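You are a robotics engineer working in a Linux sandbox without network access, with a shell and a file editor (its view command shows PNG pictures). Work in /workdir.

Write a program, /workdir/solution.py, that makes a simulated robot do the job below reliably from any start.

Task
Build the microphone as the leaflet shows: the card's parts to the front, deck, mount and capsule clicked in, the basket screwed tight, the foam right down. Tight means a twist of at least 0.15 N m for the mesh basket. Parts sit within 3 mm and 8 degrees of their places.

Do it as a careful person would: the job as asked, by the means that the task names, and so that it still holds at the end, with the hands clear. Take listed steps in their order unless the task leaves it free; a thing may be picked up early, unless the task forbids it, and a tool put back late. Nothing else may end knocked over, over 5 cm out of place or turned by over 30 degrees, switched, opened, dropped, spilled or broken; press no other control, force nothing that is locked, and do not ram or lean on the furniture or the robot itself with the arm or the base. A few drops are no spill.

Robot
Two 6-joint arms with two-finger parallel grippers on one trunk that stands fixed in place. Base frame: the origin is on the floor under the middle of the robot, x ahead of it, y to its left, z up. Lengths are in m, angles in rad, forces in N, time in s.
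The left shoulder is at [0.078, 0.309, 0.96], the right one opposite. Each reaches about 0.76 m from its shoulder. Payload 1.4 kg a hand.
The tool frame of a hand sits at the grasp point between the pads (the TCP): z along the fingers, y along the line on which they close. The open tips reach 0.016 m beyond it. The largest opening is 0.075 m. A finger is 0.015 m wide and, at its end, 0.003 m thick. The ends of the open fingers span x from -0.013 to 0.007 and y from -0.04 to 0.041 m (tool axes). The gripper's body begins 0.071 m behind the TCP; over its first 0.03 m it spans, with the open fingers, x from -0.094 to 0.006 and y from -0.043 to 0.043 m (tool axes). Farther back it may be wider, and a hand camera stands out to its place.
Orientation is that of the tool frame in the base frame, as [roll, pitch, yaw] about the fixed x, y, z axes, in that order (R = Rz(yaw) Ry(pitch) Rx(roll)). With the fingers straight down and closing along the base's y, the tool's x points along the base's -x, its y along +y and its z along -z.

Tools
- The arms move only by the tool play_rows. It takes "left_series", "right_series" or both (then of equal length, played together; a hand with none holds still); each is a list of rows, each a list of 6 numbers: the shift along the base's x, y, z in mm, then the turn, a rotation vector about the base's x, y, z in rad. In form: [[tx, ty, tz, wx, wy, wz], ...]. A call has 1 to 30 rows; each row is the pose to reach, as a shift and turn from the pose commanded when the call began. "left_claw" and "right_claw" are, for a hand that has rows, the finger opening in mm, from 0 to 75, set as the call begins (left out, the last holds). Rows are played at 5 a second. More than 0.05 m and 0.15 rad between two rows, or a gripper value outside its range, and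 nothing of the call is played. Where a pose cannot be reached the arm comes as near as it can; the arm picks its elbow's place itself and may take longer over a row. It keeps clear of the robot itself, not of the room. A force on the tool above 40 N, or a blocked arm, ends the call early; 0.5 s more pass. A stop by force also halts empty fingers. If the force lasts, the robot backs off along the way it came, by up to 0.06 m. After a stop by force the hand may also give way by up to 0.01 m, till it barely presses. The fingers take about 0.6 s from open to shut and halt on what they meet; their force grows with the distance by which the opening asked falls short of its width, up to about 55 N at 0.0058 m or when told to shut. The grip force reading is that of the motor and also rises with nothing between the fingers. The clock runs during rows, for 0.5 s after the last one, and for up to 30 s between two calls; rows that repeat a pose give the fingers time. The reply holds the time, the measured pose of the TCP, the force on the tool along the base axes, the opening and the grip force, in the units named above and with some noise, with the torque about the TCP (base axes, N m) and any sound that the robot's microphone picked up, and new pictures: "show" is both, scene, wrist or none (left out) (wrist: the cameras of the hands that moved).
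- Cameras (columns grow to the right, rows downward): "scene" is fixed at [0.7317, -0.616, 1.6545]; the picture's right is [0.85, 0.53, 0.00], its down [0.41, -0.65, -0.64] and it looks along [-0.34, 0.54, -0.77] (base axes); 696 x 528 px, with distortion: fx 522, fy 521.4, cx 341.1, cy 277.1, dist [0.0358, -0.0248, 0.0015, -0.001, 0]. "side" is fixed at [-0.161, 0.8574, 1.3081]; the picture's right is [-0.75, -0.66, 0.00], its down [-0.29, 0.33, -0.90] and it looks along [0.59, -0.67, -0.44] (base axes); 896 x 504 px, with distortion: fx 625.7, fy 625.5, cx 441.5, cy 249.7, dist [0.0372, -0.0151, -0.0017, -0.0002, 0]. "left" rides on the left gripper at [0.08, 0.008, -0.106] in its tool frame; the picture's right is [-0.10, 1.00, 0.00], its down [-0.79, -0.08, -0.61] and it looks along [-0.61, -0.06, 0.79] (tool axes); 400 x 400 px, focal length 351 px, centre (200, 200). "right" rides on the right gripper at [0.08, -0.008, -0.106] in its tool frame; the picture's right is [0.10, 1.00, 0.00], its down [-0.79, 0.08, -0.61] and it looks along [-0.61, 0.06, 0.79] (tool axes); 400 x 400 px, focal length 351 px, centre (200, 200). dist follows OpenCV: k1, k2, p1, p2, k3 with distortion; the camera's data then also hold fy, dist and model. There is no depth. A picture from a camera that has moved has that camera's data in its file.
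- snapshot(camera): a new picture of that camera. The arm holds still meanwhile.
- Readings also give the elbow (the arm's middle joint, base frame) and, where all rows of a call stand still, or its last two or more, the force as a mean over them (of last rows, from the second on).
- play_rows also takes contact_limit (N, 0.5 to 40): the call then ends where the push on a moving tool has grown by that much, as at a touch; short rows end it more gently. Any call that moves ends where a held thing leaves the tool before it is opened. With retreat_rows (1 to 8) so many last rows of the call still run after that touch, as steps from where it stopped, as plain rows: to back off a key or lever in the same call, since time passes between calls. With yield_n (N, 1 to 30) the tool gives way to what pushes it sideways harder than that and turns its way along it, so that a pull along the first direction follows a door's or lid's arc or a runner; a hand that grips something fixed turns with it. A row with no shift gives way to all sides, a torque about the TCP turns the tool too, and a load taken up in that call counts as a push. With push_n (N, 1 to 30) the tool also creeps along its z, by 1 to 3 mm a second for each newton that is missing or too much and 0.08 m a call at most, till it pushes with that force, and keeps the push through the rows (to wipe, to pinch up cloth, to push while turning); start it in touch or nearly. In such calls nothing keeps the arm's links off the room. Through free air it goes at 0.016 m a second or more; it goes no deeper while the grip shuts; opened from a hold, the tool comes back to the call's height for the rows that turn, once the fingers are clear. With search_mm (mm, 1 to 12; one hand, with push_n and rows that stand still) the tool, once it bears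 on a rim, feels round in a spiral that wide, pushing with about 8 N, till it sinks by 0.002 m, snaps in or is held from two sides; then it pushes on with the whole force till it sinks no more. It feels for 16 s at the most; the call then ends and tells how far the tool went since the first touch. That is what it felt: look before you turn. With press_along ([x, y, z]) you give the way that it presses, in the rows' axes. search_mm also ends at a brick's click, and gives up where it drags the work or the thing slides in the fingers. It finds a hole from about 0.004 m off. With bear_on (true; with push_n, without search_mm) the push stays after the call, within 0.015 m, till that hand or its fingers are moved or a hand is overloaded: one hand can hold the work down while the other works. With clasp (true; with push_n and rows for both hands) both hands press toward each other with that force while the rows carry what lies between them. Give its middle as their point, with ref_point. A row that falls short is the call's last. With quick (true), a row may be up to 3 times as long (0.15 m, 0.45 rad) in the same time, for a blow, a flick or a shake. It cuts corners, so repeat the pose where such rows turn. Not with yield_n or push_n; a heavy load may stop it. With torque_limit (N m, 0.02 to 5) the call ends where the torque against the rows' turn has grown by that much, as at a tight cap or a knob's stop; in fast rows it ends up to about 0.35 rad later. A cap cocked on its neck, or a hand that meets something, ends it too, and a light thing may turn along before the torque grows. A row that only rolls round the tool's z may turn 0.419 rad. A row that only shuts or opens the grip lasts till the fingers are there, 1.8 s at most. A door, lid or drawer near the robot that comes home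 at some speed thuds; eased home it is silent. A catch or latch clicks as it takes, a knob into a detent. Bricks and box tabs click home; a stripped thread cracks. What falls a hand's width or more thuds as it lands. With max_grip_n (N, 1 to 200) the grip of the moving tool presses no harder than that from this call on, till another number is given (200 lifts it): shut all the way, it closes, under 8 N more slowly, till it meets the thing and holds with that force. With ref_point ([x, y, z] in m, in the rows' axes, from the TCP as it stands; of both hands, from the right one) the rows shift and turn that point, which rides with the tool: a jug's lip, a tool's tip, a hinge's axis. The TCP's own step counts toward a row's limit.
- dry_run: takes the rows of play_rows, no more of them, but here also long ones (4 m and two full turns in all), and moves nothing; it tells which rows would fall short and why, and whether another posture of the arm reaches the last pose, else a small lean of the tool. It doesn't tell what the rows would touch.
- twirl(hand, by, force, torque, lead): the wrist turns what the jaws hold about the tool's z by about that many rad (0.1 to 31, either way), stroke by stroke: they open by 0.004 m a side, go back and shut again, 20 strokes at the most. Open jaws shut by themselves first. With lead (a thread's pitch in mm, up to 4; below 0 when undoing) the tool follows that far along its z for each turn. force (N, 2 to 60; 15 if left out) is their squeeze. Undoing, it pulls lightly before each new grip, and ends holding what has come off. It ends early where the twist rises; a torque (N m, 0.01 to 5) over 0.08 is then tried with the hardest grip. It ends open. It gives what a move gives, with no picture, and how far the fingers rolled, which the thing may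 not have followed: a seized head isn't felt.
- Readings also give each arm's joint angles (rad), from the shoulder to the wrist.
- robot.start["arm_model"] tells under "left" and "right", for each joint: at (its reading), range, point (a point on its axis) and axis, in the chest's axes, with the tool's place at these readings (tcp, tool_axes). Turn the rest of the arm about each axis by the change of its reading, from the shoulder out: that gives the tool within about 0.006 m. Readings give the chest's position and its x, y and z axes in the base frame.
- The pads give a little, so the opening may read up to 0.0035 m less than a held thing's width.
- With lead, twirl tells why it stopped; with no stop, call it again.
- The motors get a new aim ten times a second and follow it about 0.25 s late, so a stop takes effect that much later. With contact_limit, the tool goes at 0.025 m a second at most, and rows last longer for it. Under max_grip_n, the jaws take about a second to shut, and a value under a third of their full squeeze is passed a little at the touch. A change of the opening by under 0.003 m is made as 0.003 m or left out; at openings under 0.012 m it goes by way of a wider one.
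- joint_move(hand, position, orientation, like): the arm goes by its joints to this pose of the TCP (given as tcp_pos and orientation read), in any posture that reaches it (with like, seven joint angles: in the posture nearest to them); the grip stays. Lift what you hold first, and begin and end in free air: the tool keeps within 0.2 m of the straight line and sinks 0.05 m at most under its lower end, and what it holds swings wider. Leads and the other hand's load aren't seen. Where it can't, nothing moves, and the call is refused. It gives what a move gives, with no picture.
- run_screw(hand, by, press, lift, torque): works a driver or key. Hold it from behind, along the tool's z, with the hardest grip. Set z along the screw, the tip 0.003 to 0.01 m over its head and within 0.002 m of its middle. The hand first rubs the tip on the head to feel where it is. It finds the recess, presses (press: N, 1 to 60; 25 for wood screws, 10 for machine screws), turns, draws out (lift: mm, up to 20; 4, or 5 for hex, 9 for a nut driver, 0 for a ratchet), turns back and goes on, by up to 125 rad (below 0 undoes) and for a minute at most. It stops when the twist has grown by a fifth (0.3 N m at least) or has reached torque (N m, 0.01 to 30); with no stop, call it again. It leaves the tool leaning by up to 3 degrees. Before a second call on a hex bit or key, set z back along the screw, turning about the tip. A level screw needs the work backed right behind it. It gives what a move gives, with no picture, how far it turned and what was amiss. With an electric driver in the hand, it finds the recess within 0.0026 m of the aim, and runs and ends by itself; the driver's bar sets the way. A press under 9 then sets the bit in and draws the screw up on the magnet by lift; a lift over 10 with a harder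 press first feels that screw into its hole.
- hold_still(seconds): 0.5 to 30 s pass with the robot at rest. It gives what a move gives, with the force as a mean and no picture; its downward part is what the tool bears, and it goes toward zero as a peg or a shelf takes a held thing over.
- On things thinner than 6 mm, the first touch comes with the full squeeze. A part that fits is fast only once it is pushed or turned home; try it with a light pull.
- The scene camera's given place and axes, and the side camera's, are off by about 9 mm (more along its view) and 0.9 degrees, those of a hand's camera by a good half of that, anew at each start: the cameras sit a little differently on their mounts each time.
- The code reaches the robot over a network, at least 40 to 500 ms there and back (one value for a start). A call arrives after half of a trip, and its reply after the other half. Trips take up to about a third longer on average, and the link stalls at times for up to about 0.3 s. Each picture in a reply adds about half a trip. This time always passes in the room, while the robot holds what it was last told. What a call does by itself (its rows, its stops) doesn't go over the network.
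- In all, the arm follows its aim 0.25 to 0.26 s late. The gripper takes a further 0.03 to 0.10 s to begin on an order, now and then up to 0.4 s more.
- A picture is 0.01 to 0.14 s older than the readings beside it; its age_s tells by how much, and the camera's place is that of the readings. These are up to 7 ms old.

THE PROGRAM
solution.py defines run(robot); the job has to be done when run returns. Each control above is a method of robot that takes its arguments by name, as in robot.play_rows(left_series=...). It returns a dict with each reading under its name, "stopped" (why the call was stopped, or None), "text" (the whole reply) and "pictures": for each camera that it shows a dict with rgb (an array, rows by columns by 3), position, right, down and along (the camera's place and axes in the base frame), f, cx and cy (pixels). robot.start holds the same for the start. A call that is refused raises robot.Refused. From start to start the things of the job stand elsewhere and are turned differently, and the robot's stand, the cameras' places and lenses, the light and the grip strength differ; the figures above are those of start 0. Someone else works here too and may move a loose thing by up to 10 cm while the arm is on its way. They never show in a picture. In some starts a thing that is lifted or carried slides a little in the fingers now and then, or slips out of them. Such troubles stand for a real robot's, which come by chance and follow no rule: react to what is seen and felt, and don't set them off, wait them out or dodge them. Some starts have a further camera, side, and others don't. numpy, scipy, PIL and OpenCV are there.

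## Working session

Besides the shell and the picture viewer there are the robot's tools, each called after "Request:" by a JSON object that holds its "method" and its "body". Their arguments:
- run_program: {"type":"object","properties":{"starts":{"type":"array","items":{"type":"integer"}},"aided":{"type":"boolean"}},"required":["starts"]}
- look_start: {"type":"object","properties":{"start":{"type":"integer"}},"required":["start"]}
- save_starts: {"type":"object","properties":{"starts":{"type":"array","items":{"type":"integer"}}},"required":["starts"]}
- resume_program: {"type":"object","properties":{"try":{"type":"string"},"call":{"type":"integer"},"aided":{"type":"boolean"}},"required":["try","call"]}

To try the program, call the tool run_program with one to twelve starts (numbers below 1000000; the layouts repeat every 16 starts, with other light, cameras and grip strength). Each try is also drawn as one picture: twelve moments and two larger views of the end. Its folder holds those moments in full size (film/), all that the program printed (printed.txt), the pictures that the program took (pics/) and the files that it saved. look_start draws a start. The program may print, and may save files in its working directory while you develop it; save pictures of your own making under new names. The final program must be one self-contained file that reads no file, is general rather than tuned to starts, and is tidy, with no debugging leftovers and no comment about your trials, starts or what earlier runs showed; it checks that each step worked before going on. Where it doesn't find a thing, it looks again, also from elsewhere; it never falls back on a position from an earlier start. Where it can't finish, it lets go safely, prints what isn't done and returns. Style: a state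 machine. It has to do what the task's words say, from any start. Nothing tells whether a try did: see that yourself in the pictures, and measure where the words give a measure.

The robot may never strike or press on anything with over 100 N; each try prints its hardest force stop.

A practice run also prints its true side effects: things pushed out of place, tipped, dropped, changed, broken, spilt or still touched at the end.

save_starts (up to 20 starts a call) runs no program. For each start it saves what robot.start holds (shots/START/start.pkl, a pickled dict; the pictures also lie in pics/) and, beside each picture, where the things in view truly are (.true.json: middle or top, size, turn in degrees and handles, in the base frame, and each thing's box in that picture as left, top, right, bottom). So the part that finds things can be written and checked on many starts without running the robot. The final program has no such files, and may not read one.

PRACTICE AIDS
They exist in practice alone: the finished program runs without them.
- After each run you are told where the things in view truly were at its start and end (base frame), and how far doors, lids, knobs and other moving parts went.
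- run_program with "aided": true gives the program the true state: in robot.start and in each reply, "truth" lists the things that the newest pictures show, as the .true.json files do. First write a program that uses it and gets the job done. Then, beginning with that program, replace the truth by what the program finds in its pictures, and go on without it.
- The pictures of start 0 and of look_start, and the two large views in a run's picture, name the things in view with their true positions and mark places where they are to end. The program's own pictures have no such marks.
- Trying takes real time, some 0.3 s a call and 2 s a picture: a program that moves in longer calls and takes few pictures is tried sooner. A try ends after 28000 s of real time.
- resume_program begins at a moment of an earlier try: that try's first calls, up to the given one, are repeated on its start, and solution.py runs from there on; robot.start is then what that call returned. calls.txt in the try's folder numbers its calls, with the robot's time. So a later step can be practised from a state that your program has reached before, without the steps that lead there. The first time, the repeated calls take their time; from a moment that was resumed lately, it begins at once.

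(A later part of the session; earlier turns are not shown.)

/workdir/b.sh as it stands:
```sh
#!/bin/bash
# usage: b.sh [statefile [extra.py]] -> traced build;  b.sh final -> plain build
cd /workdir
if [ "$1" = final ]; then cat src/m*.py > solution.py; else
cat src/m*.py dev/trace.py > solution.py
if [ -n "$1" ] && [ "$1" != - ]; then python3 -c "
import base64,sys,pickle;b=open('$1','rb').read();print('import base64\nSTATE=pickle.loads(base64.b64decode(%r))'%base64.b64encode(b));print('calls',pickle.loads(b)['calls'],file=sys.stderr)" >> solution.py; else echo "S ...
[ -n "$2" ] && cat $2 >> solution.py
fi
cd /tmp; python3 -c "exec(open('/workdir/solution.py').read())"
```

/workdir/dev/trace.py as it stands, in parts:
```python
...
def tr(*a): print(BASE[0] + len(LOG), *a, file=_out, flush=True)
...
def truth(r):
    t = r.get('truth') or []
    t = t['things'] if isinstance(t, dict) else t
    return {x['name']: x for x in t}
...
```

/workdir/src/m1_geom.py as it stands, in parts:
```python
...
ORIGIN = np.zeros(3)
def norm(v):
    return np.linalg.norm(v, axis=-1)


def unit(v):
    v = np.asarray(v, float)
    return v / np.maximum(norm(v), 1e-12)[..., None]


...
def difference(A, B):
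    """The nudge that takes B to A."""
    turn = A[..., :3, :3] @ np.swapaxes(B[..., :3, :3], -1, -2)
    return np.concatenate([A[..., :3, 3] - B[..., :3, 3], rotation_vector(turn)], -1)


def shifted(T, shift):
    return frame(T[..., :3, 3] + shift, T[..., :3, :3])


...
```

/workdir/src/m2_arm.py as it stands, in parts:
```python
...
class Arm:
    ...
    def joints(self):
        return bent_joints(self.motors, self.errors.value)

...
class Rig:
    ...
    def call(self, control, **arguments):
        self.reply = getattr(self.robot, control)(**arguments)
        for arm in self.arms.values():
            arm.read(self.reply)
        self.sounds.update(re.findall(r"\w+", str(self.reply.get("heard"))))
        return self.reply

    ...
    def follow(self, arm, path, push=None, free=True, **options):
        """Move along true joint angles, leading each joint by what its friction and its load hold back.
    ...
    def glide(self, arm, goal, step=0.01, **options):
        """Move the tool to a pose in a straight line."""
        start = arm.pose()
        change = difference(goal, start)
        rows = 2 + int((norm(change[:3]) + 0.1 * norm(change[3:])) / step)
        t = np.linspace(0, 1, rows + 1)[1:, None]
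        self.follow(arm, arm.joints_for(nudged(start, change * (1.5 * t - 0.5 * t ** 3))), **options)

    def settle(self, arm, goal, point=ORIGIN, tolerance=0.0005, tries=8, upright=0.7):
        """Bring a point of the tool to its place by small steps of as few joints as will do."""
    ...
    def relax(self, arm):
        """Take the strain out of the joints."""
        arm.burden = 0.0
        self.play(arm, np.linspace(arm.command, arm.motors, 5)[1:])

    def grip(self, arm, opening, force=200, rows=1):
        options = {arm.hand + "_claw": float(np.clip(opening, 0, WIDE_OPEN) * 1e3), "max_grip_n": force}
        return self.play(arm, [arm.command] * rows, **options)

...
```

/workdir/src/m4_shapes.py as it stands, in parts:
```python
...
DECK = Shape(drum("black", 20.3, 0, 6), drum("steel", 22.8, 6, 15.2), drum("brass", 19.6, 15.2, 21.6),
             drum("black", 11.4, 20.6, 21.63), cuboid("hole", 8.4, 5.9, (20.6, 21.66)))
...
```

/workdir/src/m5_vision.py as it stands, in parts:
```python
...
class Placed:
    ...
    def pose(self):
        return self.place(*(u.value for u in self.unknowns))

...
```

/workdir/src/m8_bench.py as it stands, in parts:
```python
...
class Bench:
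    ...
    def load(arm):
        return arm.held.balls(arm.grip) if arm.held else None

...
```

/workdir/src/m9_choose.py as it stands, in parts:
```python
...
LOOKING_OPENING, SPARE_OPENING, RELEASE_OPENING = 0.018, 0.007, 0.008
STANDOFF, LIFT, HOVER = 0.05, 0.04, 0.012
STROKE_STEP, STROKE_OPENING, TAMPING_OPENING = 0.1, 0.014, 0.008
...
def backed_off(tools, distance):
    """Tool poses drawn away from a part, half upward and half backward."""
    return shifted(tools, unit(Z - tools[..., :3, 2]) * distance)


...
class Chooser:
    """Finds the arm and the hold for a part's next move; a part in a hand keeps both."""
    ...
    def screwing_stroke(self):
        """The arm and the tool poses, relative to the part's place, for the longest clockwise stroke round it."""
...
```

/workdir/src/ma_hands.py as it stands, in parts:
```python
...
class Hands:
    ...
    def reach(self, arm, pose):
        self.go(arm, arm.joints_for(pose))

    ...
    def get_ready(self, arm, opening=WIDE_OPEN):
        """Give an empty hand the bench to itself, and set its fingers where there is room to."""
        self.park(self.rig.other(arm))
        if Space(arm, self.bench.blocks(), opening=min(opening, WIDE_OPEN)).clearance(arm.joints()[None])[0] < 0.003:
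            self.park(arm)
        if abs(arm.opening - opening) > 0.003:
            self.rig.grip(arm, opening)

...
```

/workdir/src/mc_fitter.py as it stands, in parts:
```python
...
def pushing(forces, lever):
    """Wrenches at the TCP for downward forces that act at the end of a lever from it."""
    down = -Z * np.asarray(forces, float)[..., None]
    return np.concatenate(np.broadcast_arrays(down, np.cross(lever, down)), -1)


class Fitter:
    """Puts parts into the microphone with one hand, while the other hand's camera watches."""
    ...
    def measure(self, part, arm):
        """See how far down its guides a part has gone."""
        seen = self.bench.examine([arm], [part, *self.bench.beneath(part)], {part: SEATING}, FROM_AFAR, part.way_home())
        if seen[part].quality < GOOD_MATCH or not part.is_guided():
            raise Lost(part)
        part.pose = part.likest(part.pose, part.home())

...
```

Request:
{"method": "resume_program", "body": {"try": "024_start11", "call": 243, "aided": true}}

```text
start 11: the program ran to its end; ended at 1535 s after 388 calls; force stops 0; side effects: mic basket on the floor; picture: runs/025_start11/film.png
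truly, at the start (base frame, m): microphone foot middle [0.502, 0.03, 0.833], turned 75.0 degrees; circuit card middle [0.399, 0.077, 0.774], turned 40.0 degrees; body tube middle [0.556, 0.185, 0.809], turned -117.0 degrees; foam hood middle [0.485, -0.305, 0.792], turned -172.0 degrees; capsule deck middle [0.482, 0.263, 0.78], turned 173.0 degrees; capsule mount middle [0.415, 0.265, 0.783], turned -90.0 degrees; microphone capsule middle [0.415, -0.085, 0.794], turned -90.0 degrees; mesh basket middle [0.505, -0.09, 0.804], turned -90.0 degrees; microphone kit board middle [0.46, 0.045, 0.779], turned -90.0 degrees; cassette deck rewind button middle [0.645, 0.135, 0.826], slid to -0.0 (shut 0.0, open 0.002); cassette deck play button middle [0.645, 0.095, 0.826], slid to -0.0 (shut 0.0, open 0.002); cassette deck power switch middle [0.659, 0.21, 0.835], turned to 0.0 degrees (shut 0.0, open 50.0); cassette deck forward button middle [0.645, 0.055, 0.826], slid to -0.0 (shut 0.0, open 0.002); disc writer verify button middle [0.63, -0.353, 0.802], slid to -0.0 (shut 0.0, open 0.002); drum sampler erase button middle [0.635, -0.525, 0.807], slid to -0.0 (shut 0.0, open 0.002); cassette deck stop button middle [0.645, 0.015, 0.826], slid to -0.0 (shut 0.0, open 0.002)
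truly, at the end (base frame, m): microphone foot middle [0.452, -0.012, 0.833], turned 90.0 degrees; circuit card middle [0.458, -0.011, 0.856], turned 90.0 degrees; body tube middle [0.451, -0.011, 0.857], turned -178.0 degrees; foam hood middle [0.485, -0.305, 0.792], turned -172.0 degrees; capsule deck middle [-0.126, -0.7, 0.023], turned -136.0 degrees; capsule mount middle [-0.136, -0.69, 0.023], turned 44.0 degrees; microphone capsule middle [-0.155, -0.67, 0.023], turned 44.0 degrees; mesh basket middle [-0.155, -0.67, 0.023], turned -140.0 degrees; microphone leaflet middle [0.446, 0.608, 0.893], turned -90.0 degrees; disc writer verify button middle [0.63, -0.353, 0.802], slid to -0.0 (shut 0.0, open 0.002); cable tester test button middle [0.642, 0.395, 0.807], slid to -0.0 (shut 0.0, open 0.002)
truly, parts that move: cassette deck rewind button slides from 0 (shut) to 2 (open) mm: -0 at the start, -0 to -0 on the way, -0 at the end; cassette deck play button slides from 0 (shut) to 2 (open) mm: -0 at the start, -0 to -0 on the way, -0 at the end; cassette deck power switch turns from 0 (shut) to 50 (open) degrees: 0 at the start, 0 to 0 on the way, 0 at the end; cassette deck forward button slides from 0 (shut) to 2 (open) mm: -0 at the start, -0 to -0 on the way, -0 at the end; disc writer verify button slides from 0 (shut) to 2 (open) mm: -0 at the start, -0 to -0 on the way, -0 at the end; drum sampler erase button slides from 0 (shut) to 2 (open) mm: -0 at the start, -0 to -0 on the way, -0 at the end; cassette deck stop button slides from 0 (shut) to 2 (open) mm: -0 at the start, -0 to -0 on the way, -0 at the end; cassette deck dub button slides from 0 (shut) to 2 (open) mm: -0 at the start, -0 to -0 on the way, -0 at the end
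insert: a move ended early (out of reach)
take: the basket is not where it was expected
tighten: the fingers missed the basket
check: the basket is not where it was expected
choose: no hand has a way to move the basket
choose: no hand has a way to move the basket
choose: no hand has a way to move the basket
choose: no hand has a way to move the basket
Not done: basket, foam
```

```bash
cd /workdir && cut -c1-190 runs/025_start11/trace.txt | head -120
```

```text
243 INSERT mount t607
247   ex  mount 75/70/103 65/84/148 0/0/0 97/92/204 90/89/499 d[ 0.   0.2 -0.5 -0.1 -0.3  0.3] off[ 0.3  0.8 26.4][-0.2 -0.   0.1] TRUE xy[-1.  0.] z159 yaw-177 tilt1
257   ex  mount 62/75/94 69/84/166 0/0/0 98/91/225 81/85/452 d[ 0.   0.   0.  -0.   0.   0.2] off[-0.9  0.6 12.6][ 0.1 -0.3 -0.5] TRUE xy[-1. -1.] z145 yaw-178 tilt1
266   ex  mount 66/72/100 69/83/166 0/0/0 97/91/220 85/87/468 d[ 0.  -0.   0.1  0.3  0.2  0.4] off[-0.1 -0.7 17.6][-0.1  0.4 -0.7] TRUE xy[ 0. -1.] z150 yaw-178 tilt0
267     sink 6 h3.3
267     lower 2 h3.3
268     press 6 h1.2
269 OUT out of reach, approached as far as the arm can: row 2 (row 2: the arm would meet the other arm; short by 0.011 m and 0.035 rad)
270 TROUBLE a move ended early (out of reach)
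270 RECOVER mount t667
272   ex  mount 57/79/49 d[ 2.4 -0.1  1.7 -0.   1.3  0.6] off[ 0.3  1.7 -1.5][ 2.5 -1.2 -1.1] TRUE xy[0. 0.] z133 yaw-178 tilt2
276 LOCATE mount t677
276 CHOOSE mount t677
276 CHECK mount t677
281   ex T mount 84/78/74 96/83/48 0/0/0 97/92/109 81/80/257 d[ 0.3 -0.3  2.6 -1.2 -1.1  0.6] off[0.3 0.8 1. ][ 1.4  0.1 -0.9] TRUE xy[-1.  0.] z133 yaw-178 tilt0
281 PUSH_HOME mount t694
286   ex  mount 97/91/69 67/96/3 0/0/0 100/92/73 90/84/252 d[ 0.2 -0.2 -0.1 -0.5 -0.4  0.3] off[0.2 0.7 1. ][ 1.1  0.6 -0.6] TRUE xy[-1.  0.] z133 yaw-178 tilt0
299   taken w15.1/16.0 dev[ 0.  -0.6 -0.4]
299     lower 2 h1.0
300     press 6 h0.7
301     press 18 h0.7
302 HEARD snap
302     press 22 h-0.3
305 CHECK mount t751
310   ex T mount 93/81/72 91/82/54 0/0/0 96/92/120 82/80/244 d[ 0.  -0.3  0.5 -0.2 -0.4  0. ] off[-0.3  0.5 -0. ][ 0.7  0.8 -0.9] TRUE xy[0. 0.] z132 yaw-178 tilt0
310 NEXT_PART mount t768
310 CHOOSE capsule t768
310   move right cost2.4 w32 lean30 through=True goal=None
310 TAKE capsule t768
313   ex  capsule 100/91/118 d[ 0.5  0.1 -0.1  0.   0.  -0.4] 
329 MOVED microphone capsule [ 0. -2.  1.]
329   taken w30.8/32.0 dev[-0.   0.3 -1.4]
330 INSERT capsule t806
333   ex  capsule 91/80/170 62/80/106 0/0/0 86/83/140 85/78/436 93/87/115 d[-1.1  0.8 -1.3 -1.3 -0.6  1.5] off[ 5.1  1.8 24.3][-1.2 -2.2  0.1] TRUE xy[-2.  5.] z176 yaw-177 tilt6
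338   ex  capsule 92/79/168 70/81/103 0/0/0 91/81/185 86/80/473 88/87/113 d[ 0.3  1.3 -0.3 -2.6  0.3  0.9] off[ 0.4 -0.7 12. ][ 0.1 -2.8  0.6] TRUE xy[1. 0.] z164 yaw-177 tilt4
347   ex  capsule 91/77/162 64/79/105 0/0/0 91/83/179 87/80/463 92/90/106 d[ 0.   0.6 -0.4 -1.5 -0.5  0.4] off[ 1.   0.2 11.5][-1.6 -2.4  0.6] TRUE xy[-1.  0.] z164 yaw-177 tilt3
356   ex  capsule 91/77/173 61/79/96 0/0/0 91/84/181 86/80/467 86/89/113 d[-0.2  0.2  0.1 -0.4 -0.1 -0.2] off[-0.9 -0.4 11.5][-0.3 -1.   0.3] TRUE xy[ 0. -1.] z164 yaw-178 tilt2
361   ex  capsule 90/80/165 62/80/96 0/0/0 90/82/183 86/80/465 92/87/110 d[ 0.1  0.   0.1 -0.1  0.5 -0.2] off[-0.   0.1 11.1][ 0.2 -1.1  0.3] TRUE xy[0. 0.] z164 yaw-178 tilt2
362     sink 2 h3.6
362     lower 2 h3.6
363     press 6 h1.5
364 HEARD snap
364     press 18 h0.0
367 CHECK capsule t886
371   ex T capsule 86/75/111 91/88/34 0/0/0 99/90/112 90/81/261 60/90/35 d[ 0.8 -0.1 -0.6 -0.2 -0.9  0. ] off[-0.1 -1.6 -0.6][ 0.  -0.   0.7] TRUE xy[0. 0.] z153 yaw-178 tilt0
371 NEXT_PART capsule t896
371 CHOOSE basket t896
371   move right cost1.4 w45 lean30 through=True goal=None
371 TAKE basket t896
373 MOVED mesh basket [-61. -72.   0.]
374   ex  basket 23/75/145 d[ 5.3  2.   0.2 -0.  -0.  -0.4] 
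374 TROUBLE the basket is not where it was expected
374 RECOVER basket t906
377 LOCATE basket t915
388   find basket agr0.85 odds1.04 n18118 at[ 443.9 -157.3  804.3] up[-0. -0. 10.] err[-0.1  4.7  0.3]
388 CHOOSE basket t952
388   move right cost1.3 w45 lean30 through=True goal=None
388 TAKE basket t952
391   ex  basket 96/78/144 d[-1.7 -1.6  0.1 -0.   0.   0.3] 
395   taken w44.5/45.0 dev[-0.1  0.2  0.5]
396 INSERT basket t973
400   ex  basket 96/78/352 64/77/58 0/0/0 93/87/86 78/78/166 72/84/40 93/73/123 d[-0.8 -0.   0.8  0.2  0.3  0.1] off[-1.7  0.3 66.7][0.8 0.2 0. ] TRUE xy[-1. -1.] z205 yaw-127 tilt0
410   ex  basket 92/76/358 74/76/53 0/0/0 93/87/86 76/78/174 85/85/39 94/70/106 d[ 0.  -0.1 -0.1  0.1  0.  -0. ] off[ 0.3 -0.1 63.4][-0.3 -0.   0. ] TRUE xy[-1.  1.] z201 yaw-128 tilt1
411     sink 53 h53.3
414     lower 14 h13.0
420   ex  basket 93/75/349 73/80/49 0/0/0 87/84/71 70/76/282 0/0/0 0/0/0 d[ 0.   0.  -0.3 -0.  -0.1  0.4] off[ 0.9  0.2 13.3][-0.7 -0.5  0. ] TRUE xy[-1.  0.] z150 yaw-129 tilt1
422   ex  basket 92/74/355 87/79/46 0/0/0 87/86/105 68/77/281 0/0/0 0/0/0 d[ 0.  -0.  -0.1  0.1  0.1  0.2] off[-0.1 -0.3 12.9][-0.6 -0.2  0. ] TRUE xy[-1.  0.] z150 yaw-128 tilt1
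423 HEARD pop
423     sink 2 h3.2
424     lower 0 h3.5
425     press 4 h3.3
427 HEARD snap
428 CHECK basket t1044
432   ex T basket 93/70/182 95/90/19 0/0/0 99/85/84 76/78/98 0/0/0 0/0/0 d[ 0.2 -0.2  0.5  0.1 -0.5  0.3] off[-0.1  0.2  3.9][-0.6 -0.1  0. ] TRUE xy[-1.  0.] z141 yaw-128 tilt0
432 TIGHTEN basket t1054
437   ex T basket 99/78/223 0/0/0 0/0/0 89/64/35 73/89/71 0/0/0 0/0/0 d[-0.7  0.1  0.7  0.1  1.2 -0.1] off[0.4 0.5 4.6][ 0.5 -0.2 -0. ] TRUE xy[-1.  0.] z141 yaw-128 tilt0
453 HEARD pop
454     stroke 2.2 False 8 4 7 7 6 7 8 10 10 15 10 5
455 HEARD snap
467 HEARD pop
469     stroke 2.2 False 5 4 10 15 6 5 7 7 6 8 9 6
470 HEARD snap
484 HEARD pop
485     stroke 2.2 False 6 5 9 5 6 7 8 14 10 12 14 10
490 MOVED capsule deck [0. 0. 2.]
502     stroke 2.2 False 10 3 9 7 7 5 9 8 4 4 4 4
518     stroke 2.2 False 4 3 7 5 7 9 8 7 6 9 5 9
535     stroke 2.2 False 9 1 1 5 5 8 3 3 11 7 5 5
540 MOVED capsule deck [1. 1. 3.]
540 MOVED capsule mount [1. 1. 2.]
540 MOVED microphone capsule [1. 1. 2.]
541 MOVED capsule deck [-1. -1. -3.]
541 MOVED capsule mount [ 0. -1. -2.]
541 MOVED microphone capsule [ 0. -1. -2.]
546 MOVED capsule deck [0. 3. 5.]
546 MOVED capsule mount [-1.  2.  4.]
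546 MOVED microphone capsule [-1.  2.  5.]
547 MOVED capsule deck [3. 1. 0.]
547 MOVED capsule mount [3. 1. 0.]
547 MOVED microphone capsule [3. 1. 0.]
548 MOVED capsule deck [-2.  1.  0.]
548 MOVED capsule mount [-2.  2.  0.]
548 MOVED microphone capsule [-2.  1. -1.]
551 MOVED capsule deck [ 2. -1.  0.]
551 MOVED capsule mount [ 2. -1.  0.]
551 MOVED microphone capsule [ 2. -1.  0.]
552     stroke 2.2 False 5 7 4 3 8 7 6 4 5 10 7 7
553 MOVED capsule mount [ 0. -2. -1.]
553 MOVED microphone capsule [ 0. -3. -1.]
557 MOVED capsule mount [-3.  1.  0.]
557 MOVED microphone capsule [-7.  2.  1.]
559 MOVED microphone capsule [-1.  2.  0.]
561 MOVED capsule deck [-2. -1.  0.]
561 MOVED capsule mount [-2.  0.  0.]
563 MOVED capsule deck [2. 0. 3.]
563 MOVED capsule mount [3. 0. 3.]
563 MOVED microphone capsule [3. 1. 3.]
564 MOVED capsule deck [ 1. -1. -2.]
564 MOVED capsule mount [ 1.  0. -3.]
564 MOVED microphone capsule [ 2. -1. -3.]
```

```bash
cd /workdir && cat > dev/stack.py <<'EOF'
"""usage: stack.py RUN a b hand [names]: forces and true poses by call"""
import pickle,sys,numpy as np
np.set_printoptions(precision=1,suppress=True,linewidth=200)
d=pickle.load(open(f'/workdir/runs/{sys.argv[1]}/log.pkl','rb'));h=sys.argv[4];names=sys.argv[5:]
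for n in range(int(sys.argv[2]),int(sys.argv[3])+1):
    l=d['log'][n-d['base']-1];r=l['reply'];t=r.get('truth') or [];t=t['things'] if isinstance(t,dict) else t
    s=''
    for x in t:
        for k in names:
            if x['name'].endswith(k): s+=f" {k}{(np.array(x['centre'])*1e3).round().astype(int)}y{x['yaw']:.0f}t{x['tilt']:.0f}"
    a=l['args'];print(n,len(a.get(h+'_series',[])),a.get(h+'_claw',''),'F',np.array(r[h+'_contact_force']),'T',np.array(r[h+'_wrist_torque'])*10,r.get('heard') or '',s)
EOF
python3 dev/stack.py 025_start11 422 428 right foot "le deck" basket; python3 dev/stack.py 025_start11 442 457 right foot "le deck" basket;  python3 dev/stack.py 025_start11 478 492 right foot "le deck" basket; python3 -c "
import pickle
d=pickle.load(open('runs/025_start11/log.pkl','rb'));print(d['log'][423-244]['reply']['text'][:900])"
```

```text
422 1  F [2.  1.1 1.6] T [ 0.1  0.1 -0.1]   foot[452 -12 833]y90t0 le deck[452 -12 902]y93t0 basket[451 -12 955]y-38t1
423 10  F [-1.6 -1.  -0.6] T [ 0.7  0.3 -0.1] pop  foot[452 -12 833]y90t0 le deck[451 -12 902]y93t0 basket[451 -12 945]y-38t0
424 6  F [1.5 1.1 2.3] T [-0.9  1.1  0.8]   foot[452 -12 833]y90t0 le deck[451 -12 902]y93t1 basket[451 -12 945]y-38t1
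425 13  F [-2.1 -1.9 -1.4] T [ 0.1 -0.1  0. ]   foot[452 -12 833]y90t0 le deck[451 -12 902]y93t1 basket[451 -12 945]y-38t1
426 4  F [-3.4 -2.6 -1.9] T [ 0.4  0.  -0.1]   foot[452 -12 833]y90t0 le deck[451 -12 902]y93t1 basket[451 -12 945]y-38t1
427 1 53.3 F [-1.7 -1.2 -1.2] T [0.1 0.1 0.2] snap  foot[452 -12 833]y90t0 le deck[451 -12 902]y93t0 basket[451 -12 945]y-38t0
428 10  F [0.1 0.  0. ] T [ 0.2 -0.4 -0.4]   foot[452 -12 833]y90t0 le deck[451 -12 902]y93t0 basket[451 -12 945]y-38t0
442 0  F [-1.   0.9  0.8] T [-0.1  0.7 -0.3]   foot[452 -12 833]y90t0 le deck[451 -12 902]y93t0 basket[451 -12 945]y-38t0
443 0  F [0.2 0.  0.2] T [ 0.1  0.2 -0.1]   foot[452 -12 833]y90t0 le deck[451 -12 902]y93t0 basket[451 -12 945]y-49t0
444 0  F [-0.6  0.6  1.5] T [-0.2  0.8  0.1]   foot[452 -12 833]y90t0 le deck[451 -12 902]y93t0 basket[451 -12 945]y-61t0
445 0  F [-0.3  1.5  1.8] T [0.  0.5 0. ]   foot[452 -12 833]y90t0 le deck[451 -12 902]y93t0 basket[451 -12 945]y-72t0
446 0  F [-1.1  0.3  0.7] T [-0.1  0.6  0. ]   foot[452 -12 833]y90t0 le deck[451 -12 902]y93t0 basket[451 -12 945]y-84t0
447 0  F [-0.9  0.5  2.2] T [0.  0.5 0. ]   foot[452 -12 833]y90t0 le deck[451 -12 902]y93t0 basket[451 -12 945]y-95t0
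448 0  F [-1.   0.3  0.8] T [-0.3  0.8  0.1]   foot[452 -12 833]y90t0 le deck[451 -12 902]y93t0 basket[451 -12 945]y-106t0
449 0  F [-0.5  1.   1.3] T [ 0.4  1.  -0.3]   foot[452 -12 833]y90t0 le deck[451 -12 902]y93t0 basket[451 -12 945]y-118t0
450 0  F [-1.1  0.7  0.6] T [-0.2  0.4 -0.2]   foot[452 -12 833]y90t0 le deck[451 -12 902]y93t0 basket[451 -12 945]y-129t0
451 0  F [-0.8  0.1  1.3] T [-0.1  0.4 -0.2]   foot[452 -12 833]y90t0 le deck[451 -12 902]y93t0 basket[451 -12 945]y-140t0
452 0  F [-0.4  0.2  2.3] T [-0.1  0.6 -0.4]   foot[452 -12 833]y90t0 le deck[451 -12 902]y93t0 basket[451 -12 945]y-152t0
453 0  F [-0.7 -0.4  1.8] T [ 0.1  0.7 -0.2] pop  foot[452 -12 833]y90t0 le deck[452 -13 902]y86t0 basket[452 -12 945]y-164t0
454 0  F [-0.8  1.4  1.1] T [0.2 0.8 0.1]   foot[452 -12 833]y90t0 le deck[452 -13 902]y86t0 basket[452 -12 945]y-164t0
455 0  F [-1.4  1.   0.9] T [ 0.1  0.4 -0.4] snap  foot[452 -12 833]y90t0 le deck[452 -13 902]y86t0 basket[452 -13 945]y-164t0
456 0  F [0.  1.  0.5] T [-0.1  0.4 -0.1]   foot[452 -12 833]y90t0 le deck[452 -13 902]y86t0 basket[452 -13 945]y-164t0
457 0  F [-0.7  0.6  0.2] T [ 0.   1.  -0.3]   foot[452 -12 833]y90t0 le deck[452 -13 902]y86t0 basket[452 -12 945]y-164t0
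478 0  F [-0.2 -0.7  0.9] T [-0.1  0.   0.1]   foot[452 -12 833]y90t0 le deck[453 -12 902]y82t0 basket[453 -12 944]y12t0
479 0  F [-1.   0.3  0.1] T [-0.1  0.7 -0.1]   foot[452 -12 833]y90t0 le deck[453 -12 902]y82t0 basket[453 -12 944]y1t0
480 0  F [-0.1 -0.4  0.3] T [-0.5  0.8 -0.2]   foot[452 -12 833]y90t0 le deck[453 -12 902]y82t0 basket[453 -12 944]y-10t0
481 0  F [-0.1  0.3  0. ] T [-0.2  0.3 -0.1]   foot[452 -12 833]y90t0 le deck[453 -12 902]y82t0 basket[453 -12 944]y-22t0
482 0  F [-0.3  0.7  0.6] T [-0.2  0.3 -0.2]   foot[452 -12 833]y90t0 le deck[453 -12 902]y82t0 basket[453 -12 944]y-33t0
483 0  F [-0.3  0.8 -0.5] T [0.  0.1 0.4]   foot[452 -12 833]y90t0 le deck[453 -12 902]y82t0 basket[453 -12 944]y-44t0
484 0  F [-0.6  0.   0. ] T [0.2 0.3 0.2] pop  foot[452 -12 833]y90t0 le deck[453 -12 902]y82t0 basket[453 -12 944]y-56t0
485 0  F [-0.4 -0.7 -0.7] T [0.  0.2 0. ]   foot[452 -12 833]y90t0 le deck[453 -12 902]y82t0 basket[453 -12 944]y-56t0
486 0  F [-0.8  0.3  0.7] T [-0.1  0.6  0.1]   foot[452 -12 833]y90t0 le deck[453 -12 902]y82t0 basket[453 -12 944]y-56t0
487 0  F [-0.1 -0.5  0.1] T [ 0.3  0.7 -0.3]   foot[452 -12 833]y90t0 le deck[452 -12 902]y83t0 basket[452 -12 944]y-55t0
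488 0  F [-1.6  0.1  0.6] T [-0.1  0.7  0.2]   foot[452 -12 833]y90t0 le deck[452 -12 902]y83t0 basket[452 -12 944]y-55t0
489 0  F [-0.7  1.4  0.4] T [-0.2  0.7  0.1]   foot[452 -12 833]y90t0 le deck[452 -12 902]y83t0 basket[452 -12 944]y-55t0
490 0  F [-0.8  0.6  0. ] T [-0.2  0.4 -0.1]   foot[452 -12 833]y90t0 le deck[452 -12 904]y85t1 basket[451 -11 946]y-53t1
491 0  F [-0.6 -0.7  1.1] T [ 0.   0.3 -0.3]   foot[452 -12 833]y90t0 le deck[451 -12 903]y82t1 basket[451 -11 945]y-65t1
492 0  F [-0.1  0.3  0.1] T [ 0.   0.4 -0.3]   foot[452 -12 833]y90t0 le deck[451 -12 903]y82t1 basket[451 -11 945]y-76t1
clock: 1033.5
left_tcp_pos: [0.378, 0.093, 1.0341]
left_orientation: [-2.557, 0.63, 2.765]
left_contact_force: [0.5, -0.6, -0.3]
left_wrist_torque: [0.06, 0.03, 0.03]
left_grip_width: 0.0751
left_gripper_force: 0.1
left_joint angles: [0.326, 0.045, 0.0, 1.728, 0.766, 0.956, -0.051]
left_elbow: [0.09, 0.29, 1.2239]
right_tcp_pos: [0.4469, -0.0182, 0.968]
right_orientation: [3.123, 0.52, -2.592]
right_contact_force: [-1.6, -1.0, -0.6]
right_wrist_torque: [0.07, 0.03, -0.01]
right_grip_width: 0.0445
right_gripper_force: 20.7
right_joint angles: [0.63, 0.494, 0.0, 1.293, 0.834, 1.592, 0.07]
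right_elbow: [0.1771, -0.214, 1.1921]
right joints allow a turn about the tool's z of: [1.92, -2.094]
chest position: [0.0002, 0.0, 0.96]
chest axes: [[1.0, 0.0, 0.0], [0.0, 1.0, 0.0], [0.0, 0.0, 1.0]]
heard: pop
```

```bash
cd /workdir && cut -c1-150 runs/025_start11/trace.txt | tail -n +121 | grep -v "MOVED \(capsule m\|microphone c\)" | head -24; python3 dev/stack.py 025_start11 535 570 right tube "le deck" basket | cut -c1-170; sed -n 490,492p runs/025_start11/calls.txt | cut -c1-150; python3 -c "
import pickle
d=pickle.load(open('runs/025_start11/log.pkl','rb'))
for n in range(486,492): a=d['log'][n-244]['args'];print(n,[(k,len(v) if isinstance(v,list) else v) for k,v in a.items()],d['log'][n-244]['reply']['left_grip_width'],d['log'][n-244]['reply']['left_contact_force'])"
```

```text
565 MOVED capsule deck [-3.  3.  2.]
567 MOVED capsule deck [-2. -1.  0.]
568 MOVED capsule deck [ 3.  0. -4.]
569     stroke 2.2 False 7 5 5 4 5 2 3 6 8 7 5 4
571 MOVED capsule deck [-6. -1.  2.]
572 STOP stopped in row 1 (left hand): the held thing left the tool; the commanded pose is now the measured one
572 MOVED capsule deck [-6. -5.  5.]
573 TROUBLE the fingers missed the basket
573 RECOVER basket t1348
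575 LOCATE basket t1351
575 CHOOSE basket t1351
575 CHECK basket t1351
576 HEARD thud, thud, thud
576 MOVED capsule deck [-568. -683. -890.]
580   ex T basket 36/46/184 0/0/0 0/0/0 60/91/81 3/15/153 0/0/0 0/0/0 d[0.9 1.2 3.7 1.2 1.5 0.1] off[1.3 1.2 8.3][ 2.  -1.5 -0. ] TRUE xy[-607. -658.]
580 TROUBLE the basket is not where it was expected
580 RECOVER basket t1369
582 LOCATE basket t1374
592   find basket agr1.00 odds1.36 n81 at[280.3 213.6 793.9] up[-8.6 -3.3  3.9] err[435.3 883.6 770.9]
610   find basket agr0.75 odds-0.14 n1256 at[395.5 453.7 785.6] up[ 9.3 -3.3  1.5] err[ 550.5 1123.7  762.6]
621   find basket agr0.75 odds0.23 n10552 at[401.2 472.9 791.9] up[ 7.5  2.4 -6.2] err[ 556.2 1142.9  768.9]
621 CHOOSE basket t1498
621 TROUBLE no hand has a way to move the basket
621 RECOVER basket t1498
535 0  F [-0.5  0.7 -0.1] T [ 0.1  0.2 -0.1]   tube[451 -12 857]y-179t0 le deck[452 -12 903]y82t0 basket[452 -12 944]y-69t0
536 0  F [-0.2  1.4  0.4] T [0.  0.2 0.3]   tube[451 -12 857]y-179t0 le deck[452 -12 903]y82t0 basket[452 -12 944]y-69t0
537 0  F [-0.6 -0.1  0.7] T [-0.4  0.   0. ]   tube[451 -12 857]y-179t0 le deck[451 -12 903]y82t0 basket[451 -12 944]y-69t0
538 0  F [-0.7  0.2  0.4] T [0.3 0.5 0.2]   tube[451 -12 857]y-179t0 le deck[451 -12 903]y82t0 basket[451 -12 944]y-69t0
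539 0  F [-1.3 -0.2  0.6] T [-0.2  0.3 -0.1]   tube[451 -12 857]y-179t0 le deck[451 -12 903]y82t0 basket[451 -12 944]y-69t0
540 0  F [-0.1  0.1 -0.2] T [-0.1  0.3  0.3]   tube[451 -12 857]y-179t0 le deck[452 -11 906]y86t0 basket[452 -11 947]y-65t0
541 0  F [-1.5  0.1  0.3] T [0.3 0.2 0.1]   tube[451 -12 857]y-179t0 le deck[451 -12 903]y82t1 basket[452 -12 944]y-77t1
542 0  F [ 0.   0.3 -0.2] T [ 0.  -0.1  0. ]   tube[451 -12 857]y-179t0 le deck[451 -12 903]y82t0 basket[452 -12 944]y-88t0
543 0  F [-0.2  0.   0.8] T [-0.4  0.4  0.3]   tube[451 -12 857]y-179t0 le deck[451 -12 903]y82t0 basket[452 -12 944]y-100t0
544 0  F [0.3 0.7 0.1] T [ 0.2  0.  -0.3]   tube[451 -12 857]y-179t0 le deck[451 -12 903]y82t0 basket[452 -12 944]y-111t0
545 0  F [ 0.4 -0.1 -0.8] T [-0.2  0.6 -0.1]   tube[451 -12 857]y-179t0 le deck[451 -12 903]y82t0 basket[452 -12 944]y-122t0
546 0  F [-1.   0.3 -0.2] T [-0.3  0.2  0.2]   tube[451 -12 857]y-179t0 le deck[451  -9 908]y76t1 basket[451 -10 949]y-134t1
547 0  F [-0.8  1.  -0.1] T [ 0.3  0.5 -0.1]   tube[451 -12 857]y-179t0 le deck[454  -8 908]y65t1 basket[454  -9 949]y-145t1
548 0  F [-1.1 -0.1 -0.2] T [-0.1  0.2  0.3]   tube[451 -12 857]y-179t0 le deck[452  -7 908]y54t2 basket[452  -8 949]y-157t1
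549 0  F [-1.2 -0.3 -0.1] T [-0.4  0.4  0.2]   tube[451 -12 857]y-179t0 le deck[452  -8 908]y42t1 basket[452  -9 949]y-168t1
550 0  F [-0.2 -0.4 -0.4] T [-0.2  0.4  0. ]   tube[451 -12 857]y-179t0 le deck[453  -9 908]y31t1 basket[453 -10 949]y-180t1
551 0  F [-0.9  0.2  0.5] T [0.2 0.2 0.1]   tube[451 -12 857]y-179t0 le deck[455 -10 908]y19t1 basket[455 -11 949]y169t1
552 0  F [-0.3 -0.2 -0.2] T [-0.4  0.2  0.1]   tube[451 -12 857]y-179t0 le deck[455 -10 908]y19t1 basket[455 -11 949]y169t1
553 0  F [ 0.   0.4 -0.1] T [ 0.1  0.6 -0.1]   tube[452 -12 857]y-179t1 le deck[456 -10 907]y22t6 basket[455 -14 948]y171t6
554 0  F [ 0.5  0.6 -0.1] T [ 0.1 -0.1  0.5]   tube[452 -12 857]y-179t1 le deck[456 -10 907]y22t6 basket[455 -14 948]y172t6
555 0  F [-0.2 -0.3 -0.3] T [ 0.   0.4 -0.1]   tube[452 -12 857]y-179t1 le deck[456 -10 907]y22t6 basket[455 -14 948]y172t6
556 0  F [-0.7  0.   0.2] T [-0.2  0.   0. ]   tube[452 -12 857]y-179t1 le deck[455 -10 907]y22t5 basket[454 -14 948]y171t5
557 0  F [ 0.2 -0.3  0. ] T [-0.1  0.2  0.2]   tube[451 -12 857]y-179t0 le deck[454 -11 907]y23t10 basket[447 -12 948]y172t10
558 0  F [0.2 0.3 0.1] T [0.2 0.1 0.1]   tube[451 -12 857]y-179t0 le deck[454 -10 908]y21t9 basket[448 -12 948]y161t9
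559 0  F [-0.4  0.1 -0.6] T [-0.4  0.4  0.1]   tube[451 -12 857]y-179t0 le deck[454 -10 908]y19t9 basket[448 -10 948]y149t9
560 0  F [ 0.  -0.7  0.2] T [-0.2  0.6  0.2]   tube[451 -12 857]y-179t0 le deck[454 -10 908]y17t9 basket[448  -9 949]y138t9
561 0  F [-0.4  0.  -0.2] T [ 0.   0.1 -0.2]   tube[451 -12 857]y-179t0 le deck[452 -11 908]y9t9 basket[447  -8 949]y126t9
562 0  F [0.  0.8 0.7] T [-0.1  0.3 -0.1]   tube[451 -12 857]y-179t0 le deck[452 -12 907]y-2t9 basket[447  -8 948]y115t9
563 0  F [0.1 0.3 0.4] T [0.2 0.1 0. ]   tube[451 -12 857]y-179t0 le deck[454 -12 910]y-13t8 basket[450  -8 951]y103t8
564 0  F [-0.1  0.6 -0.5] T [0.2 0.3 0.1]   tube[451 -12 857]y-179t0 le deck[455 -13 908]y-25t8 basket[452  -8 948]y92t8
565 0  F [-0.3 -0.6  0.2] T [0.1 0.4 0. ]   tube[451 -12 857]y-179t0 le deck[452 -10 910]y-36t8 basket[450  -4 951]y81t8
566 0  F [-1.8  0.5  0.4] T [ 0.   0.4 -0.2]   tube[451 -12 857]y-179t0 le deck[452 -11 910]y-47t8 basket[451  -6 950]y69t8
567 0  F [1.2 0.3 0.7] T [-0.2  0.2  0. ]   tube[451 -12 857]y-179t0 le deck[450 -12 910]y-59t8 basket[451  -6 951]y58t8
568 0  F [ 0.  -0.1 -0.2] T [-0.1  0.2  0.4]   tube[451 -12 857]y-179t0 le deck[453 -12 906]y-70t8 basket[455  -7 946]y46t8
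569 0  F [ 0.4 -0.5  0.1] T [ 0.5  0.1 -0.1]   tube[451 -12 857]y-179t0 le deck[453 -12 906]y-70t8 basket[455  -7 946]y46t8
570 0  F [ 0.4 -0.1  0.4] T [-0.2  0.5  0. ]   tube[451 -12 857]y-179t0 le deck[453 -12 906]y-70t10 basket[455  -6 946]y46t10
490 1182.0 s play_rows
491 1183.8 s play_rows
492 1185.5 s play_rows
486 [('left_series', 1), ('left_claw', 59.0), ('max_grip_n', 200)] 0.0587 [5.3, -3.3, 2.2]
487 [('left_series', 27)] 0.0587 [-3.7, 3.8, -3.8]
488 [('left_series', 4)] 0.0587 [2.2, -1.9, 0.9]
489 [('left_series', 4)] 0.0587 [1.5, -1.2, 0.4]
490 [('left_series', 1), ('left_claw', 0.0), ('max_grip_n', 25)] 0.0439 [5.5, -5.1, 2.8]
491 [('left_series', 5)] 0.0439 [2.7, -1.9, 2.5]
```

```bash
cd /workdir && python3 dev/stack.py 025_start11 440 456 left "le deck" basket | cut -c1-170; python3 dev/stack.py 025_start11 464 470 left "le deck" | cut -c1-170; python3 dev/stack.py 025_start11 481 491 left "le deck" | cut -c1-170; ls runs | tail -12 | tr '\n' ' '
```

```text
440 4  F [-3.7  4.3 -1.3] T [-0.6  0.   0.4]   le deck[451 -12 902]y93t0 basket[451 -12 945]y-38t0
441 4  F [-3.4  4.6 -1.9] T [-0.1 -0.5  0.3]   le deck[451 -12 902]y93t0 basket[451 -12 945]y-38t0
442 1 0.0 F [ 1.2 -0.5  0.5] T [1.5 1.2 0.2]   le deck[451 -12 902]y93t0 basket[451 -12 945]y-38t0
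443 5  F [-6.   7.   0.3] T [-1.4 -1.5  0.2]   le deck[451 -12 902]y93t0 basket[451 -12 945]y-49t0
444 5  F [ 1.4 -1.9  5.3] T [-1.1 -0.8  0.7]   le deck[451 -12 902]y93t0 basket[451 -12 945]y-61t0
445 5  F [-0.7  0.1  3.5] T [-1.3 -0.8  0.3]   le deck[451 -12 902]y93t0 basket[451 -12 945]y-72t0
446 5  F [ 1.6 -1.2  6.3] T [-0.8  0.3  0.4]   le deck[451 -12 902]y93t0 basket[451 -12 945]y-84t0
447 5  F [ 2.  -1.7  5.5] T [-0.3  0.6  0.6]   le deck[451 -12 902]y93t0 basket[451 -12 945]y-95t0
448 5  F [ 0.8 -0.7  4.8] T [0.2 0.8 0.5]   le deck[451 -12 902]y93t0 basket[451 -12 945]y-106t0
449 5  F [-0.7  0.7  3.6] T [-0.5  0.7  0.8]   le deck[451 -12 902]y93t0 basket[451 -12 945]y-118t0
450 5  F [-2.3  2.   1.5] T [-0.1  1.2  0.2]   le deck[451 -12 902]y93t0 basket[451 -12 945]y-129t0
451 5  F [-2.4  1.6  0.9] T [-0.5  1.7  0.4]   le deck[451 -12 902]y93t0 basket[451 -12 945]y-140t0
452 5  F [0.  0.  4.7] T [1.1 2.6 0.3]   le deck[451 -12 902]y93t0 basket[451 -12 945]y-152t0
453 5  F [ 5.  -3.1  6.4] T [0.7 1.5 0.9] pop  le deck[452 -13 902]y86t0 basket[452 -12 945]y-164t0
454 4  F [ 3.1 -1.9  2.4] T [0.4 0.6 0. ]   le deck[452 -13 902]y86t0 basket[452 -12 945]y-164t0
455 1 59.0 F [ 3.1 -3.1  1. ] T [0.2 0.5 0.1] snap  le deck[452 -13 902]y86t0 basket[452 -13 945]y-164t0
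456 27  F [-0.3  0.3  1.3] T [-0.5  0.  -0.5]   le deck[452 -13 902]y86t0 basket[452 -13 945]y-164t0
464 5  F [-1.4  1.4  2.1] T [-0.3  0.6  0.6]   le deck[452 -13 902]y86t0
465 5  F [ 3.7 -2.   4.6] T [0.9 2.  0. ]   le deck[452 -13 902]y86t0
466 5  F [-0.6  0.2  1.7] T [0.6 2.1 0.4]   le deck[452 -13 902]y86t0
467 5  F [ 2.7 -1.   4.3] T [0.4 1.  0.3] pop  le deck[453 -12 902]y82t0
468 5  F [-5.5  3.8  0.6] T [-0.7  0.1  0.3]   le deck[453 -12 902]y82t1
469 4  F [-0.1  0.7  0.5] T [-0.1  0.2  0. ]   le deck[453 -12 902]y82t1
470 1 59.0 F [ 2.9 -1.8  0.9] T [0.3 0.  0.2] snap  le deck[453 -12 902]y83t0
481 5  F [-4.9  2.9  0.8] T [0.1 1.4 0.7]   le deck[453 -12 902]y82t0
482 5  F [-3.4  3.4  0.3] T [0.2 1.5 0.4]   le deck[453 -12 902]y82t0
483 5  F [-3.   2.  -0.5] T [-1.   0.8  0.4]   le deck[453 -12 902]y82t0
484 5  F [-7.5  5.3 -0.4] T [-0.6 -0.5  0.7] pop  le deck[453 -12 902]y82t0
485 4  F [ 7.  -4.2  4.5] T [0.9 0.9 0.2]   le deck[453 -12 902]y82t0
486 1 59.0 F [ 5.3 -3.3  2.2] T [ 0.6  0.5 -0.3]   le deck[453 -12 902]y82t0
487 27  F [-3.7  3.8 -3.8] T [-0.6 -0.7  0.2]   le deck[452 -12 902]y83t0
488 4  F [ 2.2 -1.9  0.9] T [-0.3 -0.1  0.4]   le deck[452 -12 902]y83t0
489 4  F [ 1.5 -1.2  0.4] T [-0.3 -0.2  0. ]   le deck[452 -12 902]y83t0
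490 1 0.0 F [ 5.5 -5.1  2.8] T [0.2 0.3 0.1]   le deck[452 -12 904]y85t1
491 5  F [ 2.7 -1.9  2.5] T [ 0.5 -0.3  0.3]   le deck[451 -12 903]y82t1
014_start6 015_start11 016_start11 017_start11 018_start11 019_start11 020_start11 021_start11 022_start11 023_start11 024_start11 025_start11 
```

```bash
cd /workdir
cat > dev/e20.py <<'EOF'
def deck_state(rig):
    T=truth(rig.reply);return ' '.join(f"{n[-4:]}{np.array(T[n]['centre'])*1e3}y{T[n]['yaw']:.0f}t{T[n]['tilt']:.0f}" for n in ('microphone foot','capsule deck') if n in T)
def tighten(self, basket):
    arm, holds = Chooser(self.bench, basket).screwing_stroke(); rig=self.rig
    width, middle = basket.holds.widths[0], len(holds) // 2
    self.hands.get_ready(arm, width + LOOKING_OPENING)
    self.hands.reach(arm, backed_off(shifted(holds[middle], basket.pose[:3, 3]), STANDOFF))
    self.measure(basket, arm)
    tools = shifted(holds, basket.pose[:3, 3]); rig.glide(arm, tools[middle])
    R=tools[middle][:3,:3]; side=unit(R[:,1]*[1,1,0]); out=np.cross(side,Z)
    tests=[('moment out',np.r_[ORIGIN,out]*.06,0),('moment side',np.r_[ORIGIN,side]*.06,0),('moment out push10',np.r_[ORIGIN,-out]*.06,10),('force side',np.r_[side,ORIGIN]*.8,0),('force out',np.r_[out,ORIGIN]*.8,0),('pull',np.r_[Z,ORIGIN]*1.5,0)]
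    for name,w,push in tests:
        rig.settle(arm, tools[middle], tolerance=0.0008, tries=4)
        rig.grip(arm,0,40); pops=rig.sounds['pop']; q=arm.joints(); p0=arm.pose()
        for k in range(1,12):
            W=w*k+pushing(push,basket.pose[:3,3]-p0[:3,3])
            rig.follow(arm,[q],W)
            d=difference(arm.pose(),p0)
            if rig.sounds['pop']>pops or norm(d[:3])>.004: break
        tr(name,k,'load',norm(w*k).round(2),'d',d*1e3,'F',arm.force,'T',arm.torque*10,deck_state(rig))
        rig.follow(arm,[q]);rig.relax(arm);rig.grip(arm,width+STROKE_OPENING);tr('  open',deck_state(rig))
    raise Exception('end')
Fitter.tighten=tighten
EOF
./b.sh runs/025_start11/c0432_tighten.state dev/e20.py
```

```text
calls 432
```

Request:
{"method": "resume_program", "body": {"try": "025_start11", "call": 432, "aided": true}}

```text
start 11: the program ran to its end; ended at 1237 s after 109 calls; force stops 0; side effects: none; picture: runs/026_start11/film.png
truly, at the start (base frame, m): microphone foot middle [0.502, 0.03, 0.833], turned 75.0 degrees; circuit card middle [0.399, 0.077, 0.774], turned 40.0 degrees; body tube middle [0.556, 0.185, 0.809], turned -117.0 degrees; foam hood middle [0.485, -0.305, 0.792], turned -172.0 degrees; capsule deck middle [0.482, 0.263, 0.78], turned 173.0 degrees; capsule mount middle [0.415, 0.265, 0.783], turned -90.0 degrees; microphone capsule middle [0.415, -0.085, 0.794], turned -90.0 degrees; mesh basket middle [0.505, -0.09, 0.804], turned -90.0 degrees; microphone kit board middle [0.46, 0.045, 0.779], turned -90.0 degrees; cassette deck rewind button middle [0.645, 0.135, 0.826], slid to -0.0 (shut 0.0, open 0.002); cassette deck play button middle [0.645, 0.095, 0.826], slid to -0.0 (shut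 0.0, open 0.002); cassette deck power switch middle [0.659, 0.21, 0.835], turned to 0.0 degrees (shut 0.0, open 50.0); cassette deck forward button middle [0.645, 0.055, 0.826], slid to -0.0 (shut 0.0, open 0.002); disc writer verify button middle [0.63, -0.353, 0.802], slid to -0.0 (shut 0.0, open 0.002); drum sampler erase button middle [0.635, -0.525, 0.807], slid to -0.0 (shut 0.0, open 0.002); cassette deck stop button middle [0.645, 0.015, 0.826], slid to -0.0 (shut 0.0, open 0.002)
truly, at the end (base frame, m): microphone foot middle [0.452, -0.012, 0.833], turned 90.0 degrees; body tube middle [0.452, -0.012, 0.857], turned -176.0 degrees; foam hood middle [0.485, -0.305, 0.792], turned -172.0 degrees; capsule deck middle [0.452, -0.012, 0.903], turned 93.0 degrees; capsule mount middle [0.452, -0.012, 0.917], turned -88.0 degrees; microphone capsule middle [0.452, -0.012, 0.945], turned -88.0 degrees; mesh basket middle [0.452, -0.012, 0.946], turned -38.0 degrees; microphone kit board middle [0.46, 0.045, 0.779], turned -90.0 degrees; cassette deck dub button middle [0.645, -0.025, 0.826], slid to -0.0 (shut 0.0, open 0.002); cassette deck stop button middle [0.645, 0.015, 0.826], slid to -0.0 (shut 0.0, open 0.002); cassette deck forward button middle [0.645, 0.055, 0.826], slid to -0.0 (shut 0.0, open 0.002); cassette deck play button middle [0.645, 0.095, 0.826], slid to -0.0 (shut 0.0, open 0.002); cassette deck input knob middle [0.66, -0.095, 0.831], turned to 162.0 degrees (shut 0.0, open 270.0); cassette deck rewind button middle [0.645, 0.135, 0.826], slid to -0.0 (shut 0.0, open 0.002); cassette deck middle [0.715, 0.055, 0.794], turned -90.0 degrees; cassette deck power switch middle [0.659, 0.21, 0.835], turned to 0.0 degrees (shut 0.0, open 50.0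)
truly, parts that move: cassette deck rewind button slides from 0 (shut) to 2 (open) mm: -0 at the start, -0 to -0 on the way, -0 at the end; cassette deck play button slides from 0 (shut) to 2 (open) mm: -0 at the start, -0 to -0 on the way, -0 at the end; cassette deck power switch turns from 0 (shut) to 50 (open) degrees: 0 at the start, 0 to 0 on the way, 0 at the end; cassette deck forward button slides from 0 (shut) to 2 (open) mm: -0 at the start, -0 to -0 on the way, -0 at the end; disc writer verify button slides from 0 (shut) to 2 (open) mm: -0 at the start, -0 to -0 on the way, -0 at the end; drum sampler erase button slides from 0 (shut) to 2 (open) mm: -0 at the start, -0 to -0 on the way, -0 at the end; cassette deck stop button slides from 0 (shut) to 2 (open) mm: -0 at the start, -0 to -0 on the way, -0 at the end; cable tester test button slides from 0 (shut) to 2 (open) mm: -0 at the start, -0 to -0 on the way, -0 at the end
CRASH e []))
    ~~~~~~~^^^^^^^^^^^^^^^^^^^^^^^^^^^^^^^^^^^^^^^^^^^
  File "solution.py", line 2531, in run
    state = getattr(self, state.value)()
  File "solution.py", line 2760, in g
    return f(self)
  File "solution.py", line 2625, in tighten
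    self.fitter.tighten(self.part)
    ~~~~~~~~~~~~~~~~~~~^^^^^^^^^^^
  File "solution.py", line 2798, in tighten
    raise Exception('end')
Exception: end
```

```bash
cd /workdir && grep -v "MOVED\|File\|^  " runs/026_start11/trace.txt | cut -c1-220 | head -40
```

```text
432 TIGHTEN basket t1054
436   ex T basket 99/79/212 0/0/0 0/0/0 97/56/32 77/91/64 0/0/0 0/0/0 d[-0.5  0.   0.2 -0.2  1.  -0.1] off[0.2 0.3 4.1][0.4 0.2 0. ] TRUE xy[-1.  0.] z141 yaw-128 tilt0
453 moment out 11 load 0.66 d [ 0.6  0.6 -0.1  7.5 -5.8 -0. ] F [-0.9  0.   0.1] T [-2.4  1.3 -0.1] foot[452. -12. 833.]y90t0 deck[451. -12. 902.]y93t0
456   open foot[452. -12. 833.]y90t0 deck[451. -12. 902.]y93t0
472 moment side 11 load 0.66 d [-0.4  0.6 -0.3  1.5  2.9 -0.1] F [1.4 0.1 0.9] T [-0.6 -1.6  0.2] foot[452. -12. 833.]y90t0 deck[451. -12. 902.]y93t0
475   open foot[452. -12. 833.]y90t0 deck[451. -12. 902.]y93t0
491 moment out push10 11 load 0.66 d [-1.1 -0.2 -2.3 -2.7  8.7  0. ] F [ 0.8 -0.7  8.9] T [ 3.2 -1.6  0.4] foot[451. -12. 833.]y90t0 deck[451. -12. 902.]y93t0
494   open foot[451. -12. 833.]y90t0 deck[451. -12. 902.]y93t0
507 force side 8 load 6.4 d [ 2.5  3.5 -0.1  6.8 -4.6  6.6] F [-4.5 -3.5 -0.7] T [-1.4  0.9  0.1] foot[452. -12. 833.]y90t0 deck[451. -11. 902.]y93t0
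510   open foot[452. -12. 833.]y90t0 deck[451. -11. 902.]y93t0
526 force out 11 load 8.8 d [  3.9  -3.1   1.3 -12.5 -16.   -0.5] F [-5.4  4.5 -1.2] T [ 2.1  2.7 -0.1] foot[453. -13. 834.]y90t1 deck[453. -13. 903.]y93t1
527 HEARD pop
529   open foot[452. -12. 833.]y90t0 deck[452. -12. 903.]y93t0
538 pull 7 load 10.5 d [  7.7  -6.   15.8 -36.  -50.1  -0.5] F [ 2.8 -1.7 -3. ] T [ 0.4  1.2 -0.1] foot[452. -12. 833.]y90t0 deck[462. -19. 918.]y93t3
541   open foot[452. -12. 833.]y90t0 deck[452. -12. 903.]y93t0
541 Traceback (most recent call last):
Exception: end
```

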